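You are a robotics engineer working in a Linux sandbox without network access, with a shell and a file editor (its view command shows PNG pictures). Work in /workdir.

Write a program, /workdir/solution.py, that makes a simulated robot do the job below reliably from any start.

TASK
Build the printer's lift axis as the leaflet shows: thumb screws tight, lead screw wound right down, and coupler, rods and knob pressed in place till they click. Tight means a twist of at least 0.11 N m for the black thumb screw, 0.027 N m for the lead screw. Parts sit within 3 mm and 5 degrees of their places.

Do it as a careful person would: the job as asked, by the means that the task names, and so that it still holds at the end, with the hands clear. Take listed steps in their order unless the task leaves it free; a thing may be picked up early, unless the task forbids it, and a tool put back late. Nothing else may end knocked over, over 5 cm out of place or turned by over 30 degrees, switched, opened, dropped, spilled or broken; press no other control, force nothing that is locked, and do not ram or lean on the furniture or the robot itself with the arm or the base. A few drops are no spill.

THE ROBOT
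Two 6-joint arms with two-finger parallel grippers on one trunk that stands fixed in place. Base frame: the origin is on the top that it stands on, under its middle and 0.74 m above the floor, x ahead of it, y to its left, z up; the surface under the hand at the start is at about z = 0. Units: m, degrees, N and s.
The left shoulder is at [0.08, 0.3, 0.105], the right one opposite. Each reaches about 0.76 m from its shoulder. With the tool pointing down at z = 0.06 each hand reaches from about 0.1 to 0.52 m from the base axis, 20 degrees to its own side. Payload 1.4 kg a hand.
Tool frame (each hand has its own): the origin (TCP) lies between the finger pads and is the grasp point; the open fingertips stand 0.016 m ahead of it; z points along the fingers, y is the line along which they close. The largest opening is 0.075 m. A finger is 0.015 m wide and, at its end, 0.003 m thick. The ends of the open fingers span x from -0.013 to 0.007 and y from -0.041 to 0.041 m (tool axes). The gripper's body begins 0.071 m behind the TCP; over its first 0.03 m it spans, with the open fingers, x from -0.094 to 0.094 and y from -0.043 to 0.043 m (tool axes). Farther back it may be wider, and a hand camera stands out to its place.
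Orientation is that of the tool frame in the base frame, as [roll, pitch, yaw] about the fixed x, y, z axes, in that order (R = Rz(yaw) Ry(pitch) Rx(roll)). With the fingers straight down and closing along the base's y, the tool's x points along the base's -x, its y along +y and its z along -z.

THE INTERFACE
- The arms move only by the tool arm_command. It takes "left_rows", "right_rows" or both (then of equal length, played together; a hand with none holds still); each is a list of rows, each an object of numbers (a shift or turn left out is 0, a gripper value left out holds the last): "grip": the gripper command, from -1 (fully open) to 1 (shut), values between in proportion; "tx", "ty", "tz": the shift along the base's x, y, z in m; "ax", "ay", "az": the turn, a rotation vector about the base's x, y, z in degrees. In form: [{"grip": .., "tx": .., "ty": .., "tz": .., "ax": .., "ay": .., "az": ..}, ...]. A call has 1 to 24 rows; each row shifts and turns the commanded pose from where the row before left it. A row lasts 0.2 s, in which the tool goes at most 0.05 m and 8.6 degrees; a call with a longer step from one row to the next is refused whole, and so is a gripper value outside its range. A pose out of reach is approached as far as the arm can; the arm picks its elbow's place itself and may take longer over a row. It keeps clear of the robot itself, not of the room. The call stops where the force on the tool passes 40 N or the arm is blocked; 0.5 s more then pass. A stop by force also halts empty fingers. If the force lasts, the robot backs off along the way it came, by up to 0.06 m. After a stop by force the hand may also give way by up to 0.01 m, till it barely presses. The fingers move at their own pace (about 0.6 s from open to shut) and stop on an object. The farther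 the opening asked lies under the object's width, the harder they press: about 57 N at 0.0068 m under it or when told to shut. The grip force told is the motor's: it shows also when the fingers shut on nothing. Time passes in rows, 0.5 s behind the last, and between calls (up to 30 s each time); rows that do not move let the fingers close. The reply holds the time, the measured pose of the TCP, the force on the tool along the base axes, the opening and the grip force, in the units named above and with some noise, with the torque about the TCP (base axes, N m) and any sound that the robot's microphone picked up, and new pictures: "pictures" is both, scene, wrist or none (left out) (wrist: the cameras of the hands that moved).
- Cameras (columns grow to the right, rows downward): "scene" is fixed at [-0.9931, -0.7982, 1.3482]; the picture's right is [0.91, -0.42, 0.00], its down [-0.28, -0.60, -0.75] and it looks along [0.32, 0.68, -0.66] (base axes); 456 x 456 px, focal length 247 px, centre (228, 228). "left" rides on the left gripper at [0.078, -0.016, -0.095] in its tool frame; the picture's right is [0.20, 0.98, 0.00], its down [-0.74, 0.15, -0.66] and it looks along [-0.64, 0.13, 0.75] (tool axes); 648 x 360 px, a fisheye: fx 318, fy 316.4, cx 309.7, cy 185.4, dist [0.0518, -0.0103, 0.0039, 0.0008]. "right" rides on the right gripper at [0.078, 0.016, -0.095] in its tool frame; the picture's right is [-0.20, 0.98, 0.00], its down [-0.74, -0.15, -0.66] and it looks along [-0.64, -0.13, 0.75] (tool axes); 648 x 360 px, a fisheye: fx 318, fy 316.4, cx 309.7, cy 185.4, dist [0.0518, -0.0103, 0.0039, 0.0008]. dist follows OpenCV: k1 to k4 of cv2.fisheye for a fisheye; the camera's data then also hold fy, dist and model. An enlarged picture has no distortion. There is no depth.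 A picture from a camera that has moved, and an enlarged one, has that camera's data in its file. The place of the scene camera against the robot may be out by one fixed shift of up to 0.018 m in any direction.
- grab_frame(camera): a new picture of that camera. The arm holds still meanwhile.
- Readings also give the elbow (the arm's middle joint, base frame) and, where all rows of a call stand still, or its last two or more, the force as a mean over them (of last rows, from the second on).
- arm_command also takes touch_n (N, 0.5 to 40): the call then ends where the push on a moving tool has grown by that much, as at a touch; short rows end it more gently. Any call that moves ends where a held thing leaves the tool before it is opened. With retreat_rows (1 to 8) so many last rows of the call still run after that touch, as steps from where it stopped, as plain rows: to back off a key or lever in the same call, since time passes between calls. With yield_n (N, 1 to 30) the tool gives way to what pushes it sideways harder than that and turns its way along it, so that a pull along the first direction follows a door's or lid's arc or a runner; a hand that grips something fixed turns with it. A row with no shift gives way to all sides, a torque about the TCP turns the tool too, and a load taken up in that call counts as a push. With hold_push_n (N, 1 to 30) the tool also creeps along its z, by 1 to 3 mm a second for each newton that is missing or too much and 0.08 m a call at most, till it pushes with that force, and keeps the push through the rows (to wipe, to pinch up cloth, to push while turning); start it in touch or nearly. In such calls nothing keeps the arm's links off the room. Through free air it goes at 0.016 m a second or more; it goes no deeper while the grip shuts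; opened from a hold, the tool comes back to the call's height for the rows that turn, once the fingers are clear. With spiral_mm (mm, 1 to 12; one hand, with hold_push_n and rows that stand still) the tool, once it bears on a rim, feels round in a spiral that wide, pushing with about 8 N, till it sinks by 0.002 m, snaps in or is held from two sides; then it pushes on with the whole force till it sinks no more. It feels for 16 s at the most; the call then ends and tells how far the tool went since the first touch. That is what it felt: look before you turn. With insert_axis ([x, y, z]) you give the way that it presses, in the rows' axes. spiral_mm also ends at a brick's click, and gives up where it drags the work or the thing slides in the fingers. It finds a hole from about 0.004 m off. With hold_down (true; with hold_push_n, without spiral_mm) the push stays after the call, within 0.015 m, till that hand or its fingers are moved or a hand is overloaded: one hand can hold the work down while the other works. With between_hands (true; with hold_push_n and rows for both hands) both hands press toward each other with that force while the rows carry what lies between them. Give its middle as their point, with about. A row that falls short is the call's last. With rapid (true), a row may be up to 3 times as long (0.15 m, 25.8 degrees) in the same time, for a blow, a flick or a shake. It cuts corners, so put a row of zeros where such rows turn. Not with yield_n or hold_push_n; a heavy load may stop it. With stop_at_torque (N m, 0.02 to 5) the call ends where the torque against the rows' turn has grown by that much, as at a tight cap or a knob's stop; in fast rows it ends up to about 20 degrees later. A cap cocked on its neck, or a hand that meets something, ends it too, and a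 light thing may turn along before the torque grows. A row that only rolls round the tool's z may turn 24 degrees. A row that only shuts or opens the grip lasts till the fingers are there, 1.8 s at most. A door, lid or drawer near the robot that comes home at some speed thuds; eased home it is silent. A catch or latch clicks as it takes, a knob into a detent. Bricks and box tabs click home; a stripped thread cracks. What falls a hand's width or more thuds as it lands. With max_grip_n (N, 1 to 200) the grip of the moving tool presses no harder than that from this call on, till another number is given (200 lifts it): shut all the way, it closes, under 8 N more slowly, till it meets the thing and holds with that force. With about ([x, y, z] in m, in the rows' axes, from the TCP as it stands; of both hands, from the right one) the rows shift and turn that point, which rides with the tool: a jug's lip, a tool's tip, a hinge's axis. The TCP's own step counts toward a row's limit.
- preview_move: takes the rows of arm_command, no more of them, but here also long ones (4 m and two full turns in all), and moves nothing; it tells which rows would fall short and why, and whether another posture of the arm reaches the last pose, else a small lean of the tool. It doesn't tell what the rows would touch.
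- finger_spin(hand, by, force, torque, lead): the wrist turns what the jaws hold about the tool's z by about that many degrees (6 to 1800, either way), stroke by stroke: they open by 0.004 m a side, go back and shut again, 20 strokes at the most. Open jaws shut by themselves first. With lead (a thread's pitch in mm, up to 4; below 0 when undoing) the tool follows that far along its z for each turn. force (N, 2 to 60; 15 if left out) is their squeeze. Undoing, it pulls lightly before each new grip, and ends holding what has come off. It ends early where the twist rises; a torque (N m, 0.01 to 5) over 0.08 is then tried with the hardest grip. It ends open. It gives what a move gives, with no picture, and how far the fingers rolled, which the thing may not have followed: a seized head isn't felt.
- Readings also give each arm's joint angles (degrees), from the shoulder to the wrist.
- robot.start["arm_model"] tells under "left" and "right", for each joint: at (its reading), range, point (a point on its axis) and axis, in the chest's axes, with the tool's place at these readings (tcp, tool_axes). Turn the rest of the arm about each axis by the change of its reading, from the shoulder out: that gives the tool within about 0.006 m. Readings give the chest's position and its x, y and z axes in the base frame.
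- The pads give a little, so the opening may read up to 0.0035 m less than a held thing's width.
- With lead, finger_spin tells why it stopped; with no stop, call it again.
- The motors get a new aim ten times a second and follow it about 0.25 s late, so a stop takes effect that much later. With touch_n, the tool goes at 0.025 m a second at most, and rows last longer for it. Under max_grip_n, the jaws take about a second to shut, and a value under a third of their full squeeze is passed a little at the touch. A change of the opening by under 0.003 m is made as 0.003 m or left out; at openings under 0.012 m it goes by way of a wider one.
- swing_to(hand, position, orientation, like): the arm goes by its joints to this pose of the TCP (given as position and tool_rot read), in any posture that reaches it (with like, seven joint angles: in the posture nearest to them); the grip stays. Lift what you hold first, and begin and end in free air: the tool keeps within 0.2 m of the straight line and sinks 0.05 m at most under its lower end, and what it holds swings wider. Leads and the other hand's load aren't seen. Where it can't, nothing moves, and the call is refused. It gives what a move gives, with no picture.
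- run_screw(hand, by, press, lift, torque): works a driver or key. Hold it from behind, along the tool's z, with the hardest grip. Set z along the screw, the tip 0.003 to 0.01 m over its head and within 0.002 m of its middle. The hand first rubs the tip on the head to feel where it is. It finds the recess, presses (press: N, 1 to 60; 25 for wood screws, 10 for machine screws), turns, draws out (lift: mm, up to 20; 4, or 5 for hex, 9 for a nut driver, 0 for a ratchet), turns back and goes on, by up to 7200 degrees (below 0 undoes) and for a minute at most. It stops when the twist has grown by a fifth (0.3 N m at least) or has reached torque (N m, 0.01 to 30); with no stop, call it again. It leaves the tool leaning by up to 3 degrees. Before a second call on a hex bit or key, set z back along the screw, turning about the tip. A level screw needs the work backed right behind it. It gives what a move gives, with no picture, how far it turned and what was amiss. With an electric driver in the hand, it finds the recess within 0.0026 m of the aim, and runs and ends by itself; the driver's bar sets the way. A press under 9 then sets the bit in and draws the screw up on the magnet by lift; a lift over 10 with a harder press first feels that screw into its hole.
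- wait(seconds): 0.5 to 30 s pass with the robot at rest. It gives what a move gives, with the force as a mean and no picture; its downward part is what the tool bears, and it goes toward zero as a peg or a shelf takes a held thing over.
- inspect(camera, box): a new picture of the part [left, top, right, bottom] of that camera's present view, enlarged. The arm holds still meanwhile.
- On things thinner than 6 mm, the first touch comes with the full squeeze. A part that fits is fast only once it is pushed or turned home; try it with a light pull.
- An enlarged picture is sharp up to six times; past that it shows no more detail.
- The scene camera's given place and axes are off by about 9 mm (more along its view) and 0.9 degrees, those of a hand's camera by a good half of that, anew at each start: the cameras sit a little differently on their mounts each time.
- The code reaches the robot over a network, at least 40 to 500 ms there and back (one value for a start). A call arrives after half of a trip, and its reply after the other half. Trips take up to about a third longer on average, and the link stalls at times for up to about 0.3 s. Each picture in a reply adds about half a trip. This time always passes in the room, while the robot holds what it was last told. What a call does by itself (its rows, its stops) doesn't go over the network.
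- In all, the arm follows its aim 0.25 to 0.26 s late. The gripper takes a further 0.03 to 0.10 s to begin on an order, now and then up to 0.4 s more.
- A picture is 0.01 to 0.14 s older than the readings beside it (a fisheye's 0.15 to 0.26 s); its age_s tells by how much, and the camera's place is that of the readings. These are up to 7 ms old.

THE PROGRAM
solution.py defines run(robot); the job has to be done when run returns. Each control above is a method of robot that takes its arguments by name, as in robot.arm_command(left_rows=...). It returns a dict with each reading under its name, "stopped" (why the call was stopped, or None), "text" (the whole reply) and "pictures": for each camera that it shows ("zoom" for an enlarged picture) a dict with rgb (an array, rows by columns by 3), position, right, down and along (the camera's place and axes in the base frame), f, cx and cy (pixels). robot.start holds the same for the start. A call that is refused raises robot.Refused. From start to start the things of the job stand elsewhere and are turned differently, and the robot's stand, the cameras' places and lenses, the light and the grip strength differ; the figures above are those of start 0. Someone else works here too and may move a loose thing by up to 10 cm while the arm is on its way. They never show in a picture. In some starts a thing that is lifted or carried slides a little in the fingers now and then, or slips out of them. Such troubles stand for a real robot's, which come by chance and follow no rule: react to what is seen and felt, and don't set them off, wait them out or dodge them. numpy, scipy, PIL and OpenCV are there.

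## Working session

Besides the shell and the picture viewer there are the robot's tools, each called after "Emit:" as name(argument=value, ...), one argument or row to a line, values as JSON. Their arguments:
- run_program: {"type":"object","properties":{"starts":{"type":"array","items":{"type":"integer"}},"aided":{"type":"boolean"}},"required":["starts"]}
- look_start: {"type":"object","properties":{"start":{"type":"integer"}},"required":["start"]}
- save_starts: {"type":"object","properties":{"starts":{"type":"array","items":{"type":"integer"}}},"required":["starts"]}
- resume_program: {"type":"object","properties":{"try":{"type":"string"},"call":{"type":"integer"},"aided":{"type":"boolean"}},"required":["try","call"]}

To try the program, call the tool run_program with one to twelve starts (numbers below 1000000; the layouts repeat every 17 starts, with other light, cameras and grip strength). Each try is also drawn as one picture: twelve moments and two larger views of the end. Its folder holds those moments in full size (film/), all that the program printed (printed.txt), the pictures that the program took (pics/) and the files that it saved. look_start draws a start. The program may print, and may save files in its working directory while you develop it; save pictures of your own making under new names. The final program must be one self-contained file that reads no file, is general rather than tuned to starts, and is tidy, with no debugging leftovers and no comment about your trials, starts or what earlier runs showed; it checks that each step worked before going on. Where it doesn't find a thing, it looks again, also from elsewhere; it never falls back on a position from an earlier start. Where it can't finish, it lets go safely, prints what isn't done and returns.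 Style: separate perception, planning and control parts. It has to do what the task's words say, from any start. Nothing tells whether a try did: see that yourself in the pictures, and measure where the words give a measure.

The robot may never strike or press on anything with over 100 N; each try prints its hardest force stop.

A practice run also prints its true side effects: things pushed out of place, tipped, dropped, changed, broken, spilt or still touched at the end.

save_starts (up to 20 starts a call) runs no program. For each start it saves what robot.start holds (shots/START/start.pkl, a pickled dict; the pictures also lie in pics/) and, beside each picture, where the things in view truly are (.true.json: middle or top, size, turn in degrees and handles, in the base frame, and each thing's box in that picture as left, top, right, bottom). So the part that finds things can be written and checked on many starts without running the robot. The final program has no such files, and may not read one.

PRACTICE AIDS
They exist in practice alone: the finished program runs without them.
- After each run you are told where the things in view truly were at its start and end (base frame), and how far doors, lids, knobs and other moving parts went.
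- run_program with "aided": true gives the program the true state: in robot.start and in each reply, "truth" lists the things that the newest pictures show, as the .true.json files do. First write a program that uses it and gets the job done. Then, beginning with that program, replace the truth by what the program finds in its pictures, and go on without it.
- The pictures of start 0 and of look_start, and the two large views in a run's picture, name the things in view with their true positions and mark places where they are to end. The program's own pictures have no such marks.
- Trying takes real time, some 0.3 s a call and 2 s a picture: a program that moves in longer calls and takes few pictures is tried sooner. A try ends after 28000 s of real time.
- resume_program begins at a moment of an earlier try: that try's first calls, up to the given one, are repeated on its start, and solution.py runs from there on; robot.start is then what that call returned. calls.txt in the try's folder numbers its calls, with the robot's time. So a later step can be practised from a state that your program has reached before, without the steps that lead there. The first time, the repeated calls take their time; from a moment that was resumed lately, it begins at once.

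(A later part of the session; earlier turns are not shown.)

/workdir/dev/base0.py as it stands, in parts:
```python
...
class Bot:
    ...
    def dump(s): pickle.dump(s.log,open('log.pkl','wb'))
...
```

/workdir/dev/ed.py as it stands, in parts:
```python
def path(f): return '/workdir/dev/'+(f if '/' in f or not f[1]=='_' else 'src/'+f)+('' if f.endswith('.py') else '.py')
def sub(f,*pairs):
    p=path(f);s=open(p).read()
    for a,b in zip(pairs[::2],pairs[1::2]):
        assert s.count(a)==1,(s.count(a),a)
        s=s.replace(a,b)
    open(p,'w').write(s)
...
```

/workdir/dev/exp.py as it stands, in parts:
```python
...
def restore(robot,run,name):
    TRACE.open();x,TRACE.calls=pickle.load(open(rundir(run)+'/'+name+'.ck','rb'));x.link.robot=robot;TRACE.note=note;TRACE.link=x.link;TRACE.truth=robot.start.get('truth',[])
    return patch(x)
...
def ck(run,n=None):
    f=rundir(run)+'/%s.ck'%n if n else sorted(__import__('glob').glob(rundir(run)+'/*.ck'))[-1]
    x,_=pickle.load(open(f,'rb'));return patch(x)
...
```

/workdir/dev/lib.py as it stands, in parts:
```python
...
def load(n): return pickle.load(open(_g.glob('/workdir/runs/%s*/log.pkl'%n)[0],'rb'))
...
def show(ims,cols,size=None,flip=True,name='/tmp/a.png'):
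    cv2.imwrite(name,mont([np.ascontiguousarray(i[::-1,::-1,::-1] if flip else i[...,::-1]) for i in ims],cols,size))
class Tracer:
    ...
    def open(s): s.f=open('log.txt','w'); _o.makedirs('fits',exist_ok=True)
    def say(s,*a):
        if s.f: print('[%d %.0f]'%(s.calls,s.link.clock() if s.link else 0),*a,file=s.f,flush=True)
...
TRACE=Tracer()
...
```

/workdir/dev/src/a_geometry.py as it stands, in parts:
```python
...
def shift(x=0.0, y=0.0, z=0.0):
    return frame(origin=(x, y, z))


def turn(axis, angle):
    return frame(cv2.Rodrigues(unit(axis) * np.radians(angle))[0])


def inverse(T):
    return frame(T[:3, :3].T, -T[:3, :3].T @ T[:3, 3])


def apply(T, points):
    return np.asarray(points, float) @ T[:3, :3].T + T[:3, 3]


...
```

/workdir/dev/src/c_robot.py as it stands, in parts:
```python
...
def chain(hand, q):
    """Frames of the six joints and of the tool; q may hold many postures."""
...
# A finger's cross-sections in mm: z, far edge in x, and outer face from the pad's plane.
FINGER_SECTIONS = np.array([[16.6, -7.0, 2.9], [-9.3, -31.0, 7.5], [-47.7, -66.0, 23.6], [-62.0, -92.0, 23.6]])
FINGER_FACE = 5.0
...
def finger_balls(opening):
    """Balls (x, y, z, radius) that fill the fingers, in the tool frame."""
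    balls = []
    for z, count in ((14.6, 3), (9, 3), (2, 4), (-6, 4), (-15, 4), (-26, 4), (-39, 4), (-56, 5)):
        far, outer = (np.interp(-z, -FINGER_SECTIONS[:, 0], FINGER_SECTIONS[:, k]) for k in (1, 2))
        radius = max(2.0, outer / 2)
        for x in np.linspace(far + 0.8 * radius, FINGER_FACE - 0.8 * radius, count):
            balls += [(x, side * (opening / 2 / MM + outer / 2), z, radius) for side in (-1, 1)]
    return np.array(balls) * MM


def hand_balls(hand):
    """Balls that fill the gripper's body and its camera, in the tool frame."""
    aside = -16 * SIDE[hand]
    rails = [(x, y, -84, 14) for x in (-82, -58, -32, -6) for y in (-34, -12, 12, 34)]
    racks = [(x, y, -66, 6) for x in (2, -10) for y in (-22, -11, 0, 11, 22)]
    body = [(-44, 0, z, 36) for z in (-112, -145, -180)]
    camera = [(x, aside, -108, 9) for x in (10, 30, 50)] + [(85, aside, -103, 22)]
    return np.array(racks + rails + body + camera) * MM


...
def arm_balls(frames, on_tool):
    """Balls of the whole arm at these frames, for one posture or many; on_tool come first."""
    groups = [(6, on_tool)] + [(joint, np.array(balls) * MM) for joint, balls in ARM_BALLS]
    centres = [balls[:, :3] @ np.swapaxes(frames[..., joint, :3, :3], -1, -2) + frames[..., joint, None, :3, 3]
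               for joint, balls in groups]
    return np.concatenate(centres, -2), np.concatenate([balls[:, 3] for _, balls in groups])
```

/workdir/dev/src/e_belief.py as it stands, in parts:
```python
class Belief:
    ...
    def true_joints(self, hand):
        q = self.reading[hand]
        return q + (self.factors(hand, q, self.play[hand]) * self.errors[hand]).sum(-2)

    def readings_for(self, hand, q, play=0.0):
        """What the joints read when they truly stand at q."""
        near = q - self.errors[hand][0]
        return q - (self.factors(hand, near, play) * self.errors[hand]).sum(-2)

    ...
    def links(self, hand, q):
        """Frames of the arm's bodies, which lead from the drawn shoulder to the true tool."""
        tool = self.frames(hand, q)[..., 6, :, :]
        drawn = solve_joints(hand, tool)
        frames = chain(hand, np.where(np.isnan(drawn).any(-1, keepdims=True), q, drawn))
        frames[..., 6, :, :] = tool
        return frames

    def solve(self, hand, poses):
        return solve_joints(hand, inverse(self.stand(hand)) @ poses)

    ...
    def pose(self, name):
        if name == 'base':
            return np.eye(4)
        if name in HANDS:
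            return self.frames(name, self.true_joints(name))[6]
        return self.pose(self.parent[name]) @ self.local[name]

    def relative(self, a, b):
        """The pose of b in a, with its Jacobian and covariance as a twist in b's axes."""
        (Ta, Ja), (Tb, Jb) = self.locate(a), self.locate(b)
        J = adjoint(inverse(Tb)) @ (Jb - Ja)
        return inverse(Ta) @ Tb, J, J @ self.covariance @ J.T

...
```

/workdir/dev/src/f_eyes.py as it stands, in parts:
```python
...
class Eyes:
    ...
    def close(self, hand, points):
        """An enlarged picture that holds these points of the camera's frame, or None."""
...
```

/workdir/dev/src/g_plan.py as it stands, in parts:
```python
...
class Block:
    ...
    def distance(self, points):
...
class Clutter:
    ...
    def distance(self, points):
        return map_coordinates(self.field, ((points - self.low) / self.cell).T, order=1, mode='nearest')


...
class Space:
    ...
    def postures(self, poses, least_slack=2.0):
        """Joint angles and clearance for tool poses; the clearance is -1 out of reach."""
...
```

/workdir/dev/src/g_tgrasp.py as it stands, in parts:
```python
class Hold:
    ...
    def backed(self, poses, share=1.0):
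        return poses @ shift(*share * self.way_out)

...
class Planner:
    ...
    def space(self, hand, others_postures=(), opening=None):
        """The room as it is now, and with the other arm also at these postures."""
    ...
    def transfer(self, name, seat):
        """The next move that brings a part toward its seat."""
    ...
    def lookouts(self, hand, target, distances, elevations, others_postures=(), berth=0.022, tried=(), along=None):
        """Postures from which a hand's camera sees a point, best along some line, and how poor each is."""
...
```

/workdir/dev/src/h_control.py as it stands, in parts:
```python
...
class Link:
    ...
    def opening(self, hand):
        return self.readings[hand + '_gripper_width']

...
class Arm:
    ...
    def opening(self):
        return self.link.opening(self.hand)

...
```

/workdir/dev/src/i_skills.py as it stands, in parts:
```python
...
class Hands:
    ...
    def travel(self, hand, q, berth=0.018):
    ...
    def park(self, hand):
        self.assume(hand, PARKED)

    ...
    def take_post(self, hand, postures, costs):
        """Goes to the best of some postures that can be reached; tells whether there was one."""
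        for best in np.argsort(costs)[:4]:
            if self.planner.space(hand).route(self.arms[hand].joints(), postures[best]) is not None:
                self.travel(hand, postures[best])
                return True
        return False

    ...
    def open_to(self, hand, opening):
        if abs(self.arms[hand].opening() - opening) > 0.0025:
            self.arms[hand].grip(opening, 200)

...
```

View /tmp/a.png

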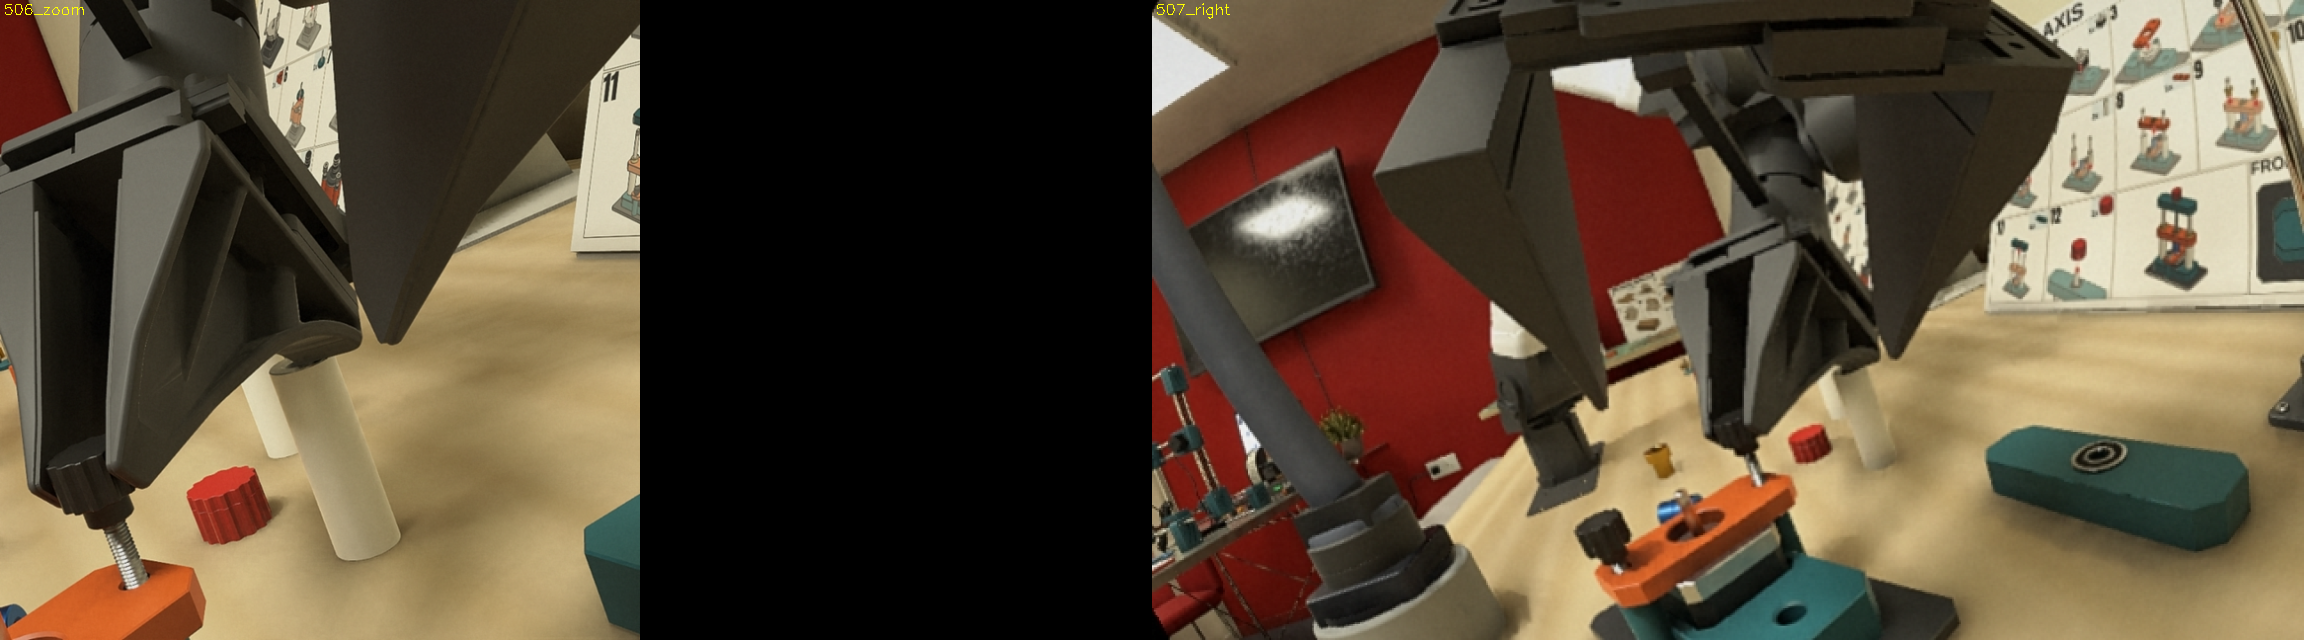

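```bash
cd /workdir; cat > solution.py <<'E'
import sys; sys.path.insert(0,'/workdir/dev')
from exp import *
@guarded
def run(robot):
    x=restore(robot,'036_start7','0120');b=x.belief;H=x.hands;out=[]
    H.park('right')
    for k,(yaw,tilt,op) in enumerate([(-90,30,0.02),(-140,50,0.02),(-45,70,0.02),(0,30,0.02),(-90,80,0.02),(-90,80,0.06)]):
        # left hand shown at mid table
        best=None;sp=x.planner.space('left')
        P=np.array([shift(px,py,pz)@turn(Z,yaw+dy)@turn(Y,-tilt)@DOWN@turn(Z,r) for px in(0.22,0.28) for py in (0.05,0.12) for pz in(0.17,0.22) for dy in (0,15,-15) for r in ((0,90,-90)[k%3],)])
        q,g=sp.postures(P,4)
        if g.max()<0.02: TRACE.say('skip',k);continue
        H.park('right');H.travel('left',q[g.argmax()]);H.open_to('left',op)
        T=b.pose('left');tried=[]
        for along in (T[:3,1],T[:3,2],T[:3,0]):
            qq,c=x.planner.lookouts('right',apply(T,[-0.03,0,-0.07]),(0.24,0.3,0.36),(-25,-10,5,20,40,60),tried=tried,along=along)
            if len(qq) and H.take_post('right',qq,c):
                tried.append(b.pose('right camera')[:3,3])
                R=b.relative('right camera','left')[0]
                v=x.eyes.close('right',apply(R,np.array(list(itertools.product((-0.11,0.11),(-0.06,0.06),(-0.2,0.03))))))
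                if v: out.append(dict(rgb=v.rgb,lens=(v.focal,v.centre),T=R,op=x.link.opening('left'),links=inverse(b.pose('right camera'))@b.links('left',b.true_joints('left'))))
    pickle.dump(out,open('hand.pkl','wb'))
E
```

```text
(no output)
```

Emit:
resume_program(
  try="036_start7",
  call=120,
)

```text
start 7: the program ran to its end; ended at 336 s after 60 calls; force stops 0; side effects: none; picture: runs/040_start7/film.png
truly, at the start (base frame, m): axis foot middle [0.175, -0.089, 0.023], turned -66.0 degrees; lift motor middle [0.435, -0.056, 0.03], turned 20.0 degrees; motor strap middle [0.376, 0.054, 0.004], turned -66.0 degrees; stop sleeve middle [0.303, 0.121, 0.03], turned -1.0 degrees; brass bushing middle [0.263, 0.204, 0.012], turned -53.0 degrees; lift carriage middle [0.25, -0.268, 0.01], turned 167.0 degrees; top block middle [0.321, -0.128, 0.009], turned 97.0 degrees; black thumb screw middle [0.383, -0.291, 0.009], turned -85.0 degrees; guide rod middle [0.412, -0.186, 0.09], turned 90.0 degrees; black thumb screw middle [0.489, -0.371, 0.009], turned 136.0 degrees; guide rod middle [0.412, -0.225, 0.09], turned 90.0 degrees; lead screw middle [0.412, -0.273, 0.073], turned 91.0 degrees; jog knob middle [0.259, 0.068, 0.009], turned -60.0 degrees; filament drive wheel middle [0.38, 0.322, 0.009], turned 90.0 degrees; output bearing middle [0.317, 0.322, 0.004], turned 90.0 degrees; gearbox cover middle [0.374, 0.409, 0.007], turned -100.0 degrees
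truly, at the end (base frame, m): axis foot middle [0.175, -0.089, 0.023], turned -66.0 degrees; lift motor middle [0.435, -0.056, 0.03], turned 20.0 degrees; motor strap middle [0.376, 0.054, 0.004], turned -66.0 degrees; stop sleeve middle [0.303, 0.121, 0.03], turned -1.0 degrees; brass bushing middle [0.263, 0.204, 0.012], turned -53.0 degrees; stop sleeve middle [0.282, 0.009, 0.03], turned -87.0 degrees; brass bushing middle [0.16, 0.162, 0.012], turned -116.0 degrees; lift carriage middle [0.25, -0.268, 0.01], turned 167.0 degrees; top block middle [0.321, -0.128, 0.009], turned 97.0 degrees; guide rod middle [0.412, -0.186, 0.09], turned 90.0 degrees; guide rod middle [0.412, -0.228, 0.09], turned 90.0 degrees; shaft coupler middle [0.166, 0.044, 0.01], turned -86.0 degrees; jog knob middle [0.259, 0.068, 0.009], turned -60.0 degrees; output bearing middle [0.317, 0.322, 0.004], turned 90.0 degrees; filament drive wheel middle [0.38, 0.322, 0.009], turned 90.0 degrees; output carrier middle [0.247, 0.335, 0.018], turned -105.0 degrees
```

```bash
cd /workdir/dev; cat ../runs/040_start7/log.txt | cut -c1-200; cat > handview.py <<'E'
from exp import *
out=pickle.load(open('../runs/040_start7/hand.pkl','rb'));ims=[];print(len(out))
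idx=[int(a) for a in sys.argv[3:]] or range(len(out));size=int(sys.argv[2])
for i in idx:
    d=out[i];im=d['rgb'].copy();im=(255*(im/255.)**0.55).astype(np.uint8);f,c=d['lens'];k=size/max(im.shape[:2]);im=cv2.resize(im,None,fx=k,fy=k,interpolation=cv2.INTER_AREA)
    B=np.vstack([finger_balls(d['op']),hand_balls('left')]);P=apply(d['T'],B[:,:3]);m=np.zeros(im.shape[:2],np.uint8)
    for p,r in zip(P,B[:,3]):
        if p[2]>0.02:
            u=(p[:2]/p[2]*f+c+.5)*k-.5;cv2.circle(m,tuple(int(v*8) for v in u),int(8*r/p[2]*f[0]*k),255,-1,8,3)
    cs,_=cv2.findContours(m,cv2.RETR_LIST,cv2.CHAIN_APPROX_NONE);cv2.drawContours(im,cs,-1,(0,255,0),1)
    im=np.ascontiguousarray(im[::-1,::-1]);e=inverse(d['T'])[:3,3];cv2.putText(im,'%d %s'%(i,(e*1e3).round().astype(int).tolist()),(3,14),0,0.5,(255,255,0),1);ims.append(im)
show(ims,int(sys.argv[1]),None,False)
E
python3 handview.py 5 380
```

```text
[132 230] skip 1
15
```

View /tmp/a.png

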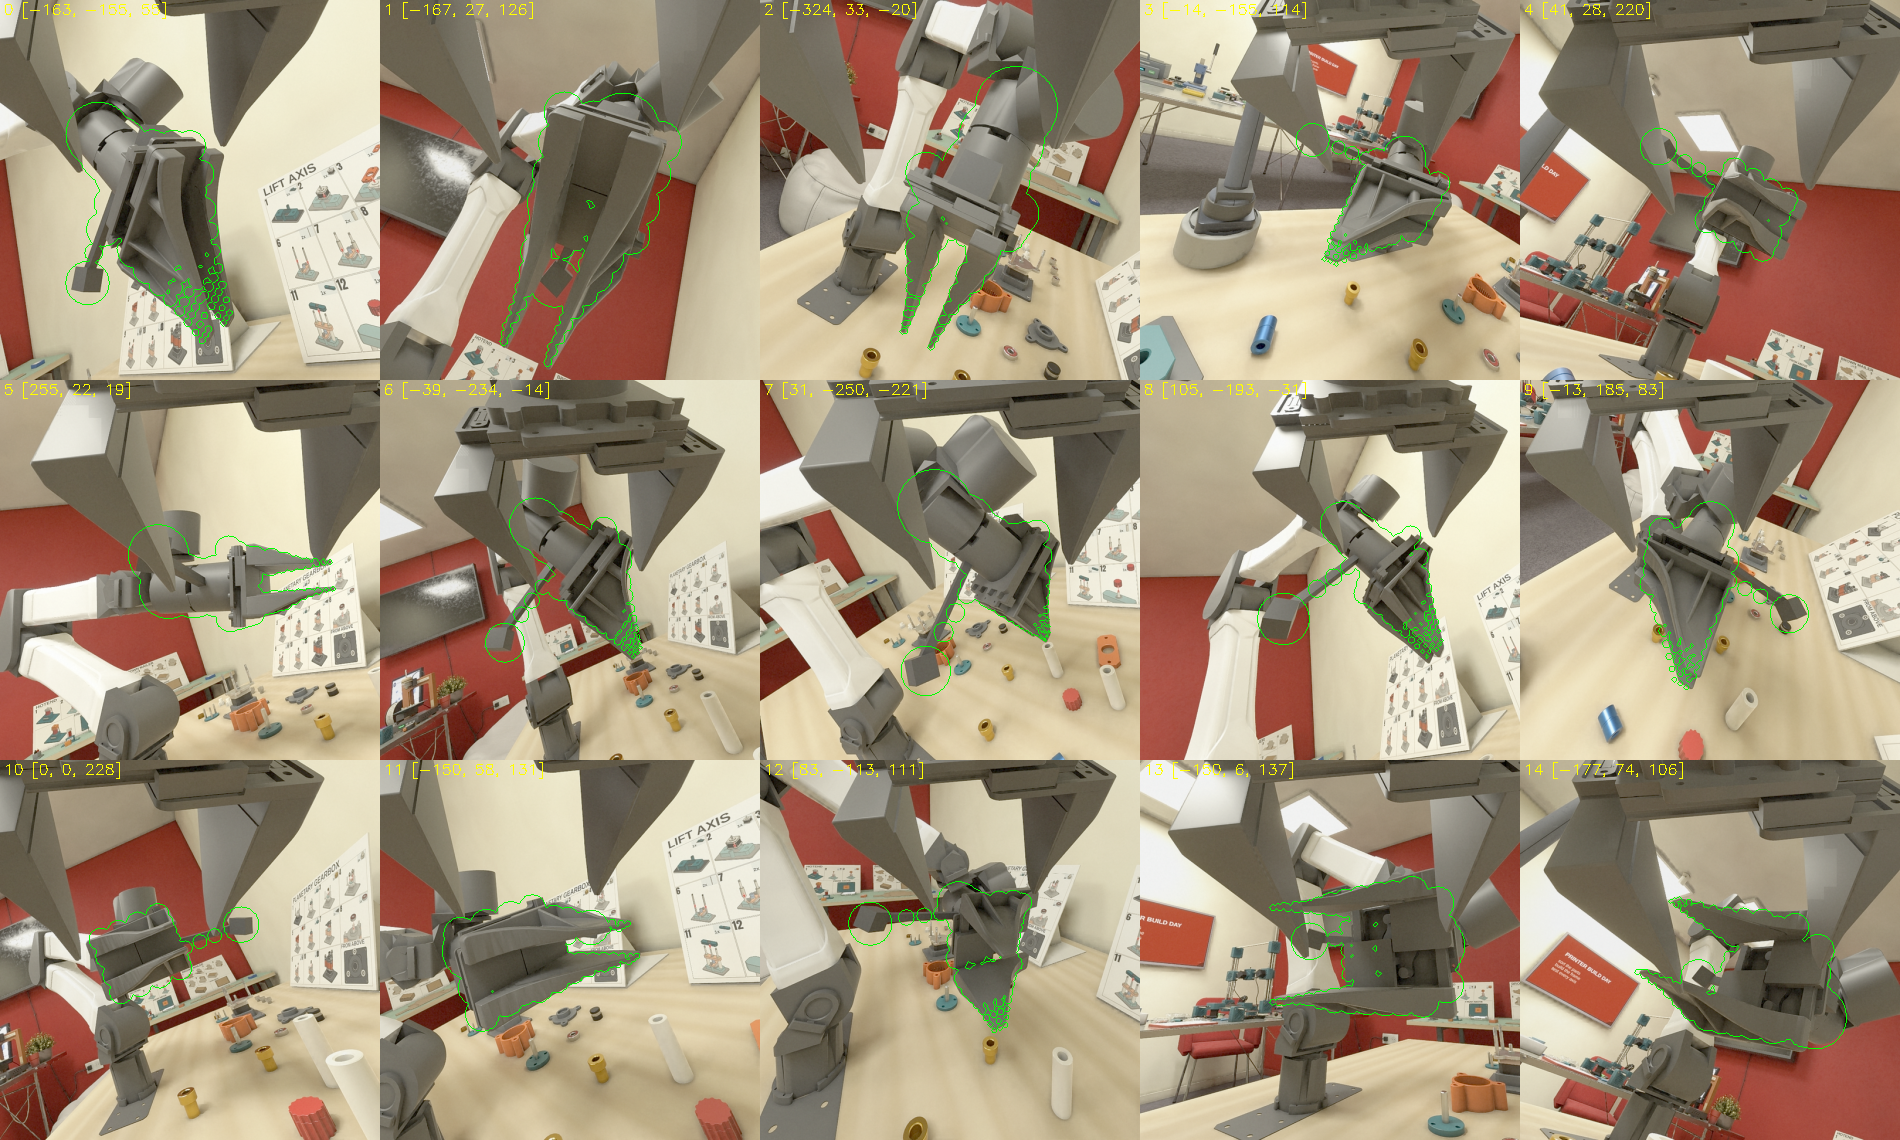

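```bash
cd /workdir/dev; cat > t1.py <<'E'
from exp import *
out=pickle.load(open('../runs/040_start7/hand.pkl','rb'));ims=[]
k=4
for i,yo in ((6,22),(9,22),(3,22),(9,2),(3,2),(0,22)):
    d=out[i];f,c=d['lens'];e=inverse(d['T'])[:3,3];y=np.sign(e[1])*(d['op']/2+yo*MM)
    xs,zs=np.meshgrid(np.arange(-120,30,1/k),np.arange(-110,25,1/k))
    P=apply(d['T'],np.stack([xs*MM,np.full(xs.shape,y),zs*MM],-1));u=(P[...,:2]/P[...,2:]*f+c).astype(np.float32)
    im=cv2.remap((255*(d['rgb']/255.)**0.5).astype(np.uint8),u[...,0],u[...,1],cv2.INTER_LINEAR)
    G=lambda x,z:(int((x+120)*k),int((z+110)*k))
    for x in range(-120,30,20):
        for z in range(-100,25,20): cv2.drawMarker(im,G(x,z),(0,0,255),0,7)
        cv2.putText(im,str(x),G(x,-104),0,0.4,(0,0,255),1)
    for z in range(-100,25,20): cv2.putText(im,str(z),G(-119,z),0,0.4,(0,0,255),1)
    cv2.polylines(im,[np.array([G(far,z) for z,far,_ in FINGER_SECTIONS]+[G(5,-62),G(5,16.6)])],True,(0,255,0),1)
    cv2.putText(im,'%d y%d'%(i,yo),(400,500),0,0.6,(255,0,0),1)
    ims.append(im)
show(ims,3,None,False)
E
python3 t1.py
```

```text
(no output)
```

View /tmp/a.png

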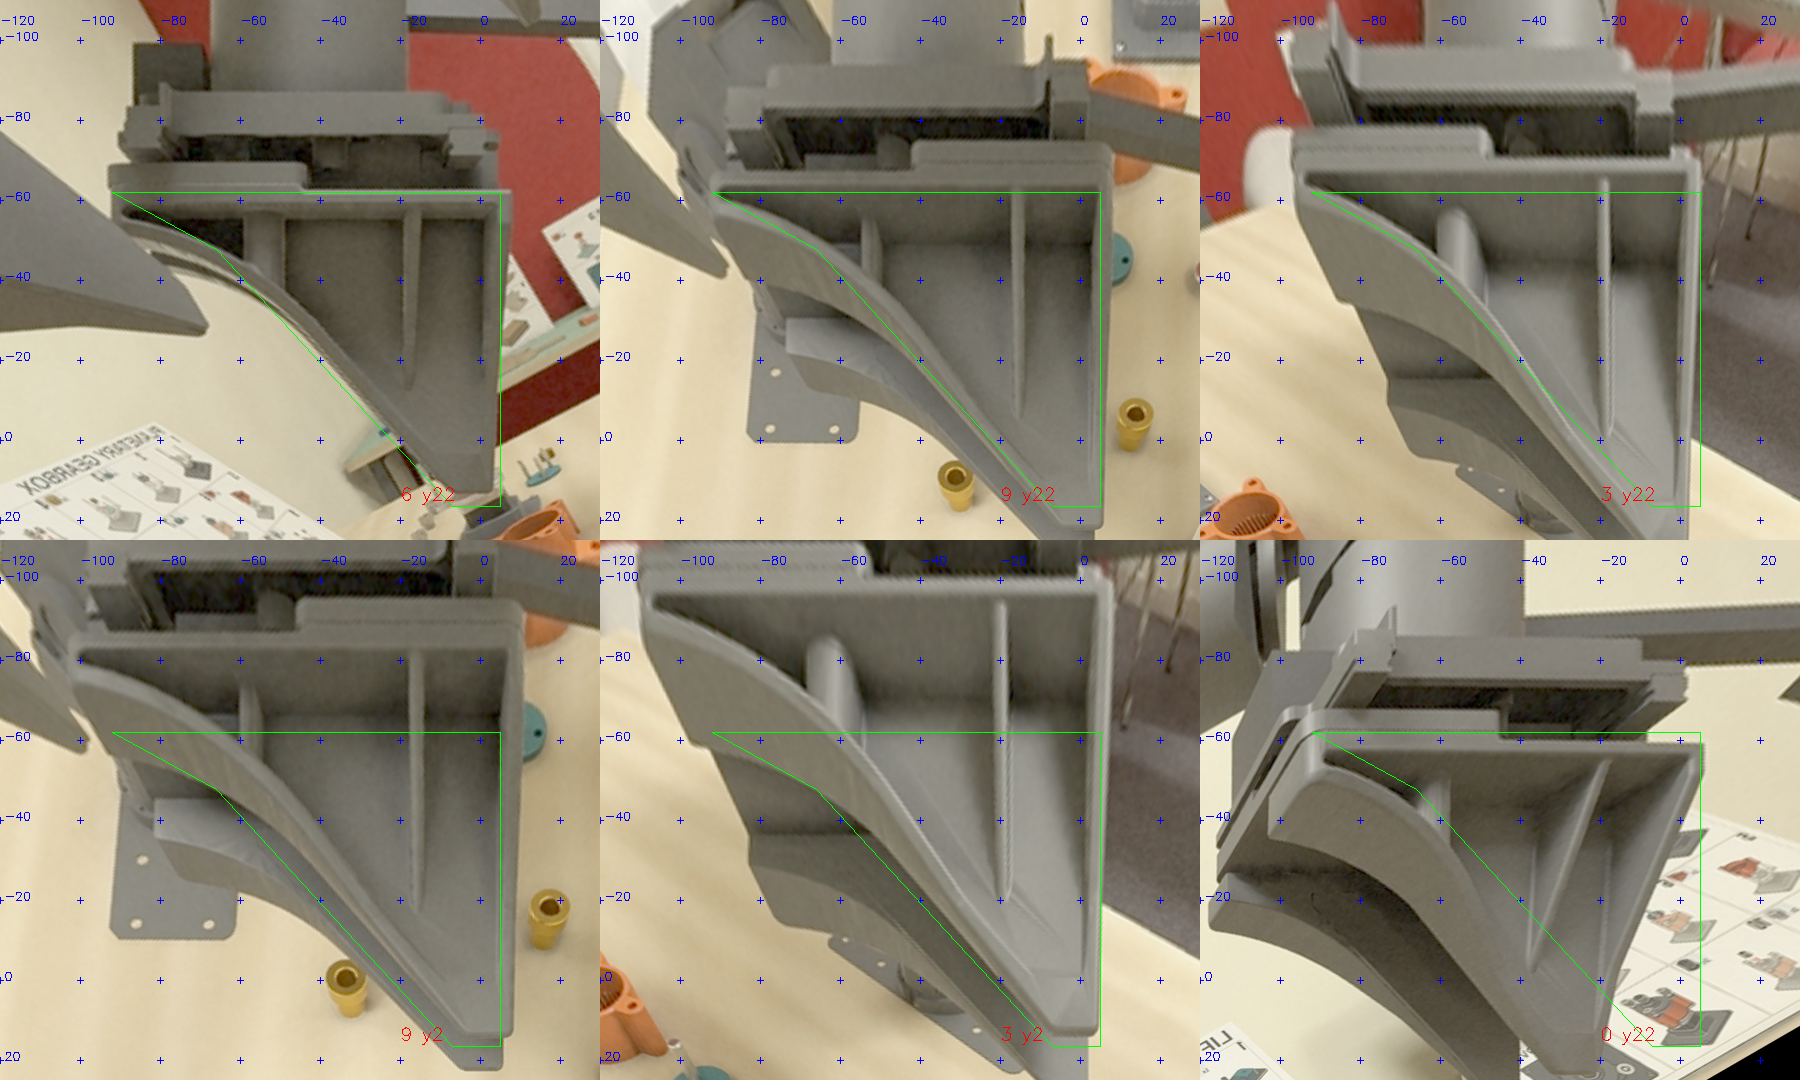

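```bash
cd /workdir/dev; cat ed.py; python3 - <<'E'
from ed import *
sub('c_robot',"""FINGER_SECTIONS = np.array([[16.6, -7.0, 2.9], [-9.3, -31.0, 7.5], [-47.7, -66.0, 23.6], [-62.0, -92.0, 23.6]])""",
"""FINGER_SECTIONS = np.array([[16.6, -7.0, 2.9], [-9.3, -31.0, 7.5], [-47.7, -70.0, 23.6], [-58.0, -92.0, 23.6]])""",
"""    for z, count in ((14.6, 3), (9, 3), (2, 4), (-6, 4), (-15, 4), (-26, 4), (-39, 4), (-56, 5)):""",
"""    for z, count in ((14.6, 3), (9, 3), (2, 4), (-6, 4), (-15, 4), (-26, 4), (-39, 4), (-54, 5)):""",
"""for side in (-1, 1)]
    return np.array(balls) * MM""","""for side in (-1, 1)]
    heels = [(-86, side * (opening / 2 / MM + y), -58, 9) for side in (-1, 1) for y in (6, 18)]
    return np.array(balls + heels) * MM""",
"""    rails = [(x, y, -84, 14) for x in (-82, -58, -32, -6) for y in (-34, -12, 12, 34)]
    racks = [(x, y, -66, 6) for x in (2, -10) for y in (-22, -11, 0, 11, 22)]
""","""    rails = [(x, y, -79, 14) for x in (-82, -58, -32, -6) for y in (-34, 34)]
    racks = [(x, y, -71, 14) for x in (-82, -63, -44, -25, -6) for y in (-18, 0, 18)]
""",
"[(x, aside, -108, 9) for x in (10, 30, 50)]","[(x, aside * (x + 44) / 129, -104, 10) for x in (2, 20, 38, 56)]")
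E
python3 handview.py 4 420 0 6 7 8 9 2 11 13; cat ../runs/035_start16/solution.py | head -40
```

```text
def path(f): return '/workdir/dev/'+(f if '/' in f or not f[1]=='_' else 'src/'+f)+('' if f.endswith('.py') else '.py')
def sub(f,*pairs):
    p=path(f);s=open(p).read()
    for a,b in zip(pairs[::2],pairs[1::2]):
        assert s.count(a)==1,(s.count(a),a)
        s=s.replace(a,b)
    open(p,'w').write(s)
def cut(f,a,b,new):
    p=path(f);s=open(p).read()
    assert s.count(a)==1,(s.count(a),a)
    i=s.index(a);j=s.index(b,i+1) if b else len(s);open(p,'w').write(s[:i]+new+s[j:])
15
import sys; sys.path.insert(0,'/workdir/dev')
from exp import *
@guarded
def run(robot):
    x=setup(robot);b=x.belief
    for h in HANDS: x.hands.rise(h)
    x.hands.park('right');x.hands.park('left');h='left';a=x.hands.arms[h]
    rng=np.random.default_rng(0);out=[];on=np.vstack([finger_balls(0.055),hand_balls(h)]);n=len(on)
    x.hands.open_to(h,0.055);a.find_aim()
    here=x.link.read_pose(h);t0=time.time()
    while len(out)<500:
        if len(out)%5<4:
            r=rng.uniform(0.06,0.2);an=np.radians(rng.uniform(-90,100));p=shoulder(h)+[r*np.cos(an),r*np.sin(an),rng.uniform(0.02,0.12)]
        else:
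            r=rng.uniform(0.06,0.2);an=np.radians(rng.uniform(-10,80));p=np.array([r*np.cos(an),r*np.sin(an),rng.uniform(0.03,0.2)])
        T=shift(*p)@turn([*rng.normal(size=2),0],rng.uniform(0,45))@turn(Z,rng.uniform(0,360))@DOWN
        q=solve_joints(h,T)
        if np.isnan(q).any() or (q<LOWEST+3).any() or (q>HIGHEST-3).any() or wrist_reach(q)<0.055: continue
        c,rad=arm_balls(chain(h,q),on);g=min((cdist(c[:n],c[n:n+7])-rad[:n,None]-rad[n:n+7]).min(),min((B.distance(c[:n])-rad[:n]).min() for B in TRUNK))
        if not -0.005<g<0.04: continue
        try: r=robot.preview_move(left_rows=[row_between(here,T)])
        except robot.Refused as e: r={'text':'REF '+str(e)}
        out.append((q,g,r['text']))
    pickle.dump(out,open('prev.pkl','wb'));print(time.time()-t0)
    for o in out[:6]: print(o[0].round(),round(o[1],3),o[2][:250])
```

View /tmp/a.png

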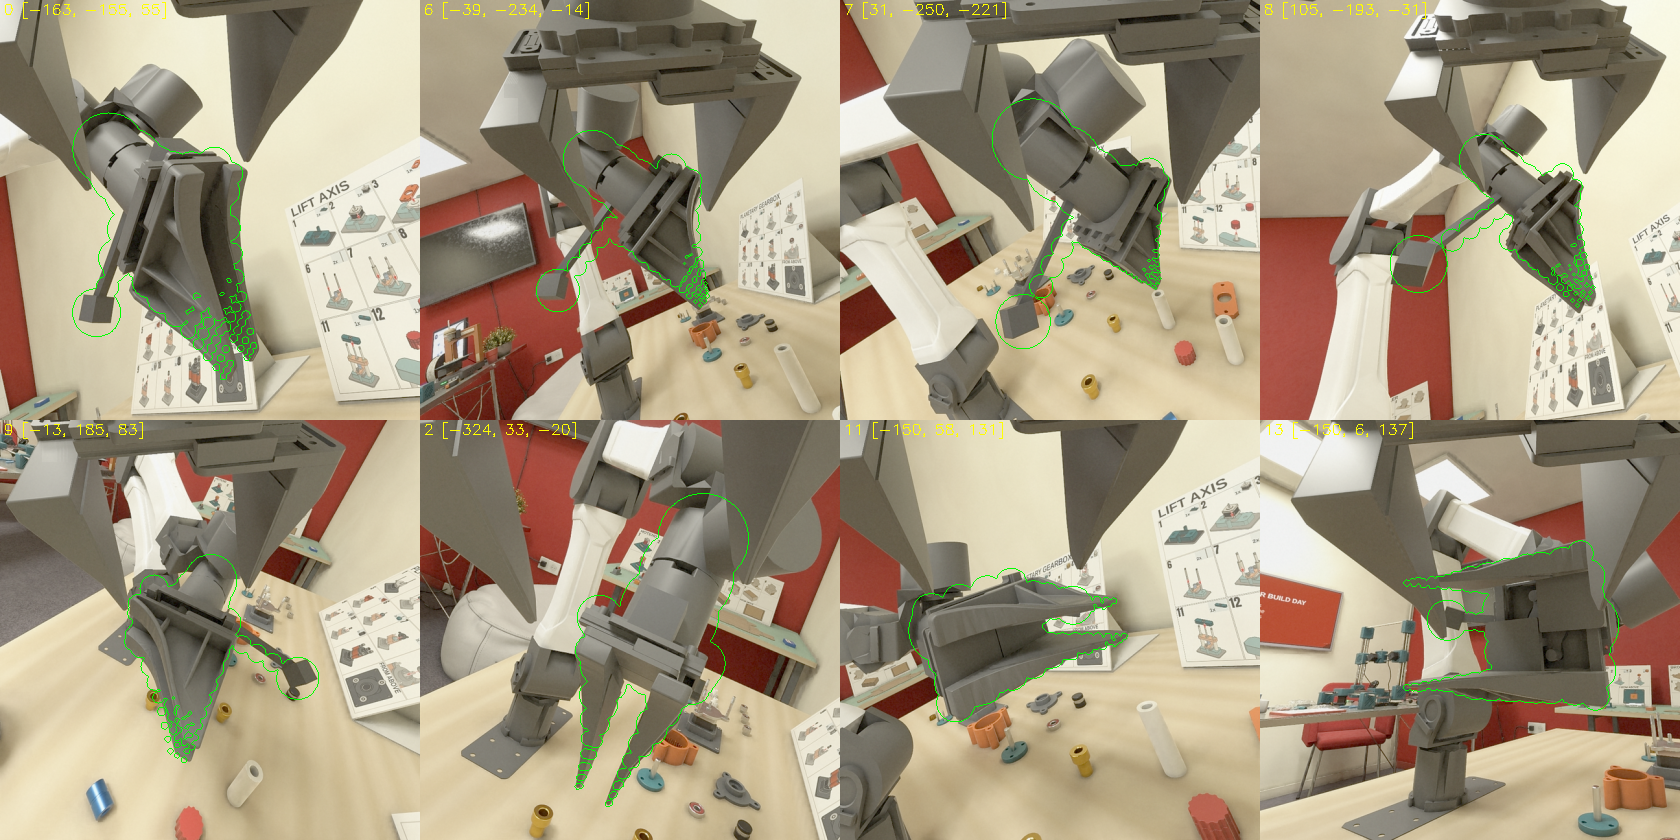

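```bash
cd /workdir/dev; python3 - <<'E'
from ed import *
sub('c_robot',"(x + 44) / 129, -104, 10)","(x + 44) / 129, 0.1 * x - 114, 10)")
E
cat src/e_belief.py; cat > t1.py <<'E'
from exp import *
x=ck('036_start16','0117');b=x.belief;h='left'
print(b.errors[h].round(2))
out=pickle.load(open('../runs/035_start16/prev.pkl','rb'))
on=np.vstack([finger_balls(0.055),hand_balls(h)]);n=len(on);nf=len(finger_balls(0.055))
def gap(q,fr=None):
    c,rad=arm_balls(chain(h,q) if fr is None else fr,on);a=cdist(c[:n],c[n:n+7])-rad[:n,None]-rad[n:n+7];i,j=np.unravel_index(a.argmin(),a.shape)
    t=[(B.distance(c[:n])-rad[:n]).min() for B in TRUNK]
    return round(a.min()*1e3),(on[i,:3]*1e3).round().astype(int).tolist(),int(j),round(min(t)*1e3),int(np.argmin(t))
import collections
print(collections.Counter(o[2][:40] for o in out).most_common(5))
ref=[o for o in out if 'body' in o[2]];ok=[o for o in out if 'body' not in o[2]]
print(len(ref),len(ok))
G=lambda o:min(gap(o[0])[0],gap(o[0])[3])
print('refused',np.histogram([G(o) for o in ref],np.arange(-20,50,5))[0]);print('ok     ',np.histogram([G(o) for o in ok],np.arange(-20,50,5))[0])
for o in sorted(ref,key=G)[-25:]: print(o[0].round(),gap(o[0]),o[2][:0])
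m=x.planner.transfer('motor',SEATS['motor']);P=b.pose('motor')@m.spin@m.grasp
for T in (m.hold.backed(P),P):
    q=b.solve(h,T);r=b.readings_for(h,q[None],np.zeros((1,6)))[0];print(q.round(),r.round(),gap(q,b.links(h,q)),gap(r))
E
python3 t1.py
```

```text
class Belief:
    """A Kalman filter over the arms' errors and the poses of the cameras and parts.

    Each frame rides on a parent: the base, a hand or another part. An arm moves as if its stand
    were a little off its place, and a joint's true angle is its reading plus an offset, a sag under
    weight, its play, and a rest that changes with posture.
    """

    JOINT_ERRORS = np.array([[1.5, 0.6, 0.6, 3.5, 3.5, 3.5], [0.0, 0.04, 0.06, 0.3, 0.4, 0.3],
                             [0.06, 0.03, 0.03, 0.05, 0.06, 0.06], [0.06, 0.04, 0.04, 0.07, 0.08, 0.1]])
    USUAL_ERRORS = np.array([np.zeros(6), [0.0, 0.06, 0.06, 0.45, 0.6, 0.2],
                             [-0.13, -0.02, -0.01, -0.02, -0.03, -0.05], np.zeros(6)])

    def __init__(self):
        self.covariance = np.zeros((0, 0))
        self.slots, self.parent, self.local = {}, {}, {}
        self.errors, self.reading, self.play, self.load = {}, {}, {}, {}
        self.unlucky = {hand: [] for hand in HANDS}
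        for hand in HANDS:
            self.allot(hand, np.diag(self.JOINT_ERRORS.ravel() ** 2))
            self.errors[hand] = self.USUAL_ERRORS.copy()
            self.put(hand + ' stand', 'base', shift(*shoulder(hand)) @ turn(Y, -0.7), spread([16, 6, 6], [0.6, 0.7, 0.1]))
            self.play[hand], self.load[hand] = np.zeros(6), 0.0

    def allot(self, name, covariance):
        if name not in self.slots:
            size = len(self.covariance)
            self.slots[name] = slice(size, size + len(covariance))
            self.covariance = np.pad(self.covariance, (0, len(covariance)))
        slot = self.slots[name]
        self.covariance[slot, :] = self.covariance[:, slot] = 0
        self.covariance[slot, slot] = covariance

    def put(self, name, parent, pose, covariance):
        self.allot(name, covariance)
        self.parent[name], self.local[name] = parent, pose

    def loosen(self, name, covariance):
        self.covariance[self.slots[name], self.slots[name]] += covariance

    def note_joints(self, hand, q, play=None):
        change = q - self.reading.get(hand, q)
        self.reading[hand] = q
        self.play[hand] = played(self.play[hand], change) if play is None else play
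        kept = np.exp(-max(0.0, norm(change) - 0.2) / 60)
        rest = slice(self.slots[hand].stop - 6, self.slots[hand].stop)
        self.errors[hand][3] *= kept
        self.covariance[rest, :] *= kept
        self.covariance[:, rest] *= kept
        self.covariance[rest, rest] += (1 - kept ** 2) * np.diag(self.JOINT_ERRORS[3] ** 2)

    def factors(self, hand, q, play):
        ones = np.ones(np.shape(q))
        return np.stack([ones, gravity_torques(chain(hand, q), self.load[hand]), ones * play, ones], -2)

    def true_joints(self, hand):
        q = self.reading[hand]
        return q + (self.factors(hand, q, self.play[hand]) * self.errors[hand]).sum(-2)

    def readings_for(self, hand, q, play=0.0):
        """What the joints read when they truly stand at q."""
        near = q - self.errors[hand][0]
        return q - (self.factors(hand, near, play) * self.errors[hand]).sum(-2)

    def camera_then(self, hand, q, play):
        """Where a hand's camera stood at earlier readings, by all that is known now."""
        true = q + (self.factors(hand, q, play) * self.errors[hand])[:3].sum(0)
        return self.frames(hand, true)[6] @ self.local[camera_of(hand)], self.links(hand, true)

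    def stand(self, hand):
        """Carries the arm from its drawn place to its true one."""
        return self.local[hand + ' stand'] @ shift(*-shoulder(hand))

    def frames(self, hand, q):
        return self.stand(hand) @ chain(hand, q)

    def links(self, hand, q):
        """Frames of the arm's bodies, which lead from the drawn shoulder to the true tool."""
        tool = self.frames(hand, q)[..., 6, :, :]
        drawn = solve_joints(hand, tool)
        frames = chain(hand, np.where(np.isnan(drawn).any(-1, keepdims=True), q, drawn))
        frames[..., 6, :, :] = tool
        return frames

    def solve(self, hand, poses):
        return solve_joints(hand, inverse(self.stand(hand)) @ poses)

    def locate(self, name):
        """A frame's pose in the base frame, and how the filter's state moves it."""
        if name == 'base':
            return np.eye(4), np.zeros((6, len(self.covariance)))
        if name in HANDS:
            frames, J = self.frames(name, self.true_joints(name)), self.locate(name + ' stand')[1]
            factors = np.radians(self.factors(name, self.reading[name], self.play[name]))
            J[:, self.slots[name]] = np.hstack([joint_twists(frames) * f for f in factors])
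            return frames[6], J
        T, J = self.locate(self.parent[name])
        T = T @ self.local[name]
        J[:, self.slots[name]] += adjoint(T)
        return T, J

    def pose(self, name):
        if name == 'base':
            return np.eye(4)
        if name in HANDS:
            return self.frames(name, self.true_joints(name))[6]
        return self.pose(self.parent[name]) @ self.local[name]

    def relative(self, a, b):
        """The pose of b in a, with its Jacobian and covariance as a twist in b's axes."""
        (Ta, Ja), (Tb, Jb) = self.locate(a), self.locate(b)
        J = adjoint(inverse(Tb)) @ (Jb - Ja)
        return inverse(Ta) @ Tb, J, J @ self.covariance @ J.T

    def reframe(self, name, change):
        """Moves a frame by a known change in its own axes."""
        self.local[name], slot, carry = self.local[name] @ change, self.slots[name], adjoint(inverse(change))
        self.covariance[slot, :] = carry @ self.covariance[slot, :]
        self.covariance[:, slot] = self.covariance[:, slot] @ carry.T

    def snapshot(self):
        return copy.deepcopy(vars(self))

    def go_back(self, snapshot):
        vars(self).update(snapshot)

    def forget(self, name):
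        self.parent.pop(name, None)
        self.local.pop(name, None)

    def parts(self):
        return [name for name in self.local if kind_of(name) in SHAPES]

    def held_by(self, hand):
        return next((name for name in self.parts() if self.parent[name] == hand), None)

    def hang(self, name, parent):
        """From now on the frame rides on another parent."""
        self.local[name], J, _ = self.relative(parent, name)
        self.parent[name] = parent
        change = np.eye(len(self.covariance))
        change[self.slots[name]] = J
        self.covariance = change @ self.covariance @ change.T

    def absorb(self, J, prior, twist, information):
        """Takes in a relative pose that evidence has moved by twist from a prior of that spread."""
        cross = self.covariance @ J.T
        step = cross @ np.linalg.solve(prior, twist)
        self.covariance -= cross @ np.linalg.solve(np.eye(6) + information @ prior, information) @ cross.T
        self.covariance = (self.covariance + self.covariance.T) / 2
        for name, slot in self.slots.items():
            if name in HANDS:
                self.errors[name] = self.errors[name] + step[slot].reshape(4, 6)
            elif name in self.local:
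                self.local[name] = self.local[name] @ from_twist(step[slot])

    def constrain(self, a, b, pose, information):
        """Takes in that b stands at this pose in a."""
        T, J, prior = self.relative(a, b)
        prior = prior + spread(0.01, 0.01)
        gain = prior @ np.linalg.solve(np.eye(6) + information @ prior, information)
        self.absorb(J, prior, gain @ to_twist(inverse(T) @ pose), information)


def played(play, change):
    """Where the links lie within their play, from -1 to 1, after the motors turn by change."""
    return np.clip(play + np.sign(change) * np.maximum(np.abs(change) - 0.05, 0) / 0.15, -1, 1)
[[-0.14 -0.2   0.2   5.42  0.51 -1.2 ]
 [ 0.    0.08  0.07  0.41  1.13  0.23]
 [-0.13 -0.02 -0.01 -0.02 -0.01 -0.04]
 [ 0.    0.    0.    0.   -0.    0.  ]]
[('every row is in reach', 268), ('left hand would fall short: row 1 (row 1', 232)]
103 397
refused [ 0  0  1 27 32 14  7  7  4  5  2  2  2]
ok      [ 0  0  3 26 41 44 42 44 60 44 39 46  8]
[-92.  -1. 132.  63.  -8. -18.] (24, [85, -16, -103], 1, 11, 0) 
[ 60.  12. 132.  74. -11. -60.] (28, [3, 29, 15], 0, 13, 4) 
[-89. -15. 135.  56.   1.  24.] (14, [85, -16, -103], 2, 17, 0) 
[-94. -31. 145.  66. -18. -83.] (22, [-4, 39, -54], 2, 15, 4) 
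[ 99. -45. 164.  45.  41. -63.] (15, [-44, 0, -145], 1, 19, 4) 
[-85. -21. 140.  50.  -0.  33.] (15, [85, -16, -103], 2, 30, 0) 
[-67. -23. 143.  61.  10. -37.] (32, [-4, 39, -54], 1, 15, 4) 
[-69. -30. 145.  62.   1. -65.] (23, [-4, 39, -54], 1, 16, 4) 
[115.  -5. 135.  72.  -1. -89.] (45, [-22, 39, -54], 1, 16, 4) 
[-72. -12. 139.  70.  -3.  43.] (18, [-3, -37, -39], 2, 19, 4) 
[ 77. -17. 137.  70. -15. -90.] (39, [-4, 39, -54], 1, 20, 4) 
[106. -16. 138.  68.  25.  85.] (37, [-4, -39, -54], 1, 21, 4) 
[-54. -25. 142.  66.  -2. -67.] (22, [-4, 39, -54], 1, 21, 4) 
[-110.  -35.  153.   57.  -33.   88.] (23, [-58, -34, -79], 2, 36, 2) 
[-76. -17. 133.  61.  24.  55.] (44, [85, -16, -103], 2, 26, 0) 
[-92. -27. 139.  46. -23.  37.] (52, [85, -16, -103], 2, 27, 0) 
[-70. -23. 134.  74.   5.  62.] (28, [-3, -37, -39], 2, 50, 2) 
[-65. -47. 153.  51.  19.  71.] (28, [-6, -34, -79], 1, 33, 4) 
[-115.  -24.  152.   56.  -33.   75.] (29, [-32, -34, -79], 2, 29, 4) 
[-97. -21. 139.  51. -29.  29.] (33, [85, -16, -103], 2, 31, 0) 
[-64.  -0. 126.  49.  31.  31.] (65, [85, -16, -103], 2, 33, 0) 
[-65. -40. 142.  60.  12. -30.] (37, [85, -16, -103], 1, 51, 4) 
[-76. -40. 151.  46. -22.  48.] (38, [85, -16, -103], 2, 67, 4) 
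[-89. -11. 135.  64. -20.  41.] (57, [-4, -39, -54], 2, 40, 0) 
[-58. -43. 161.  34.  -7.  57.] (43, [38, -10, -110], 2, 48, 4) 
[ 82.   3. 131.  82.  12. -17.] [ 82.   3. 131.  77.  12. -16.] (26, [2, 31, -6], 1, 35, 2) (28, [85, -16, -103], 4, 31, 4)
[ 79.   3. 141.  71.  14. -20.] [ 79.   3. 141.  66.  13. -18.] (20, [-4, 39, -54], 1, 14, 4) (21, [3, 29, 15], 0, -3, 4)
```

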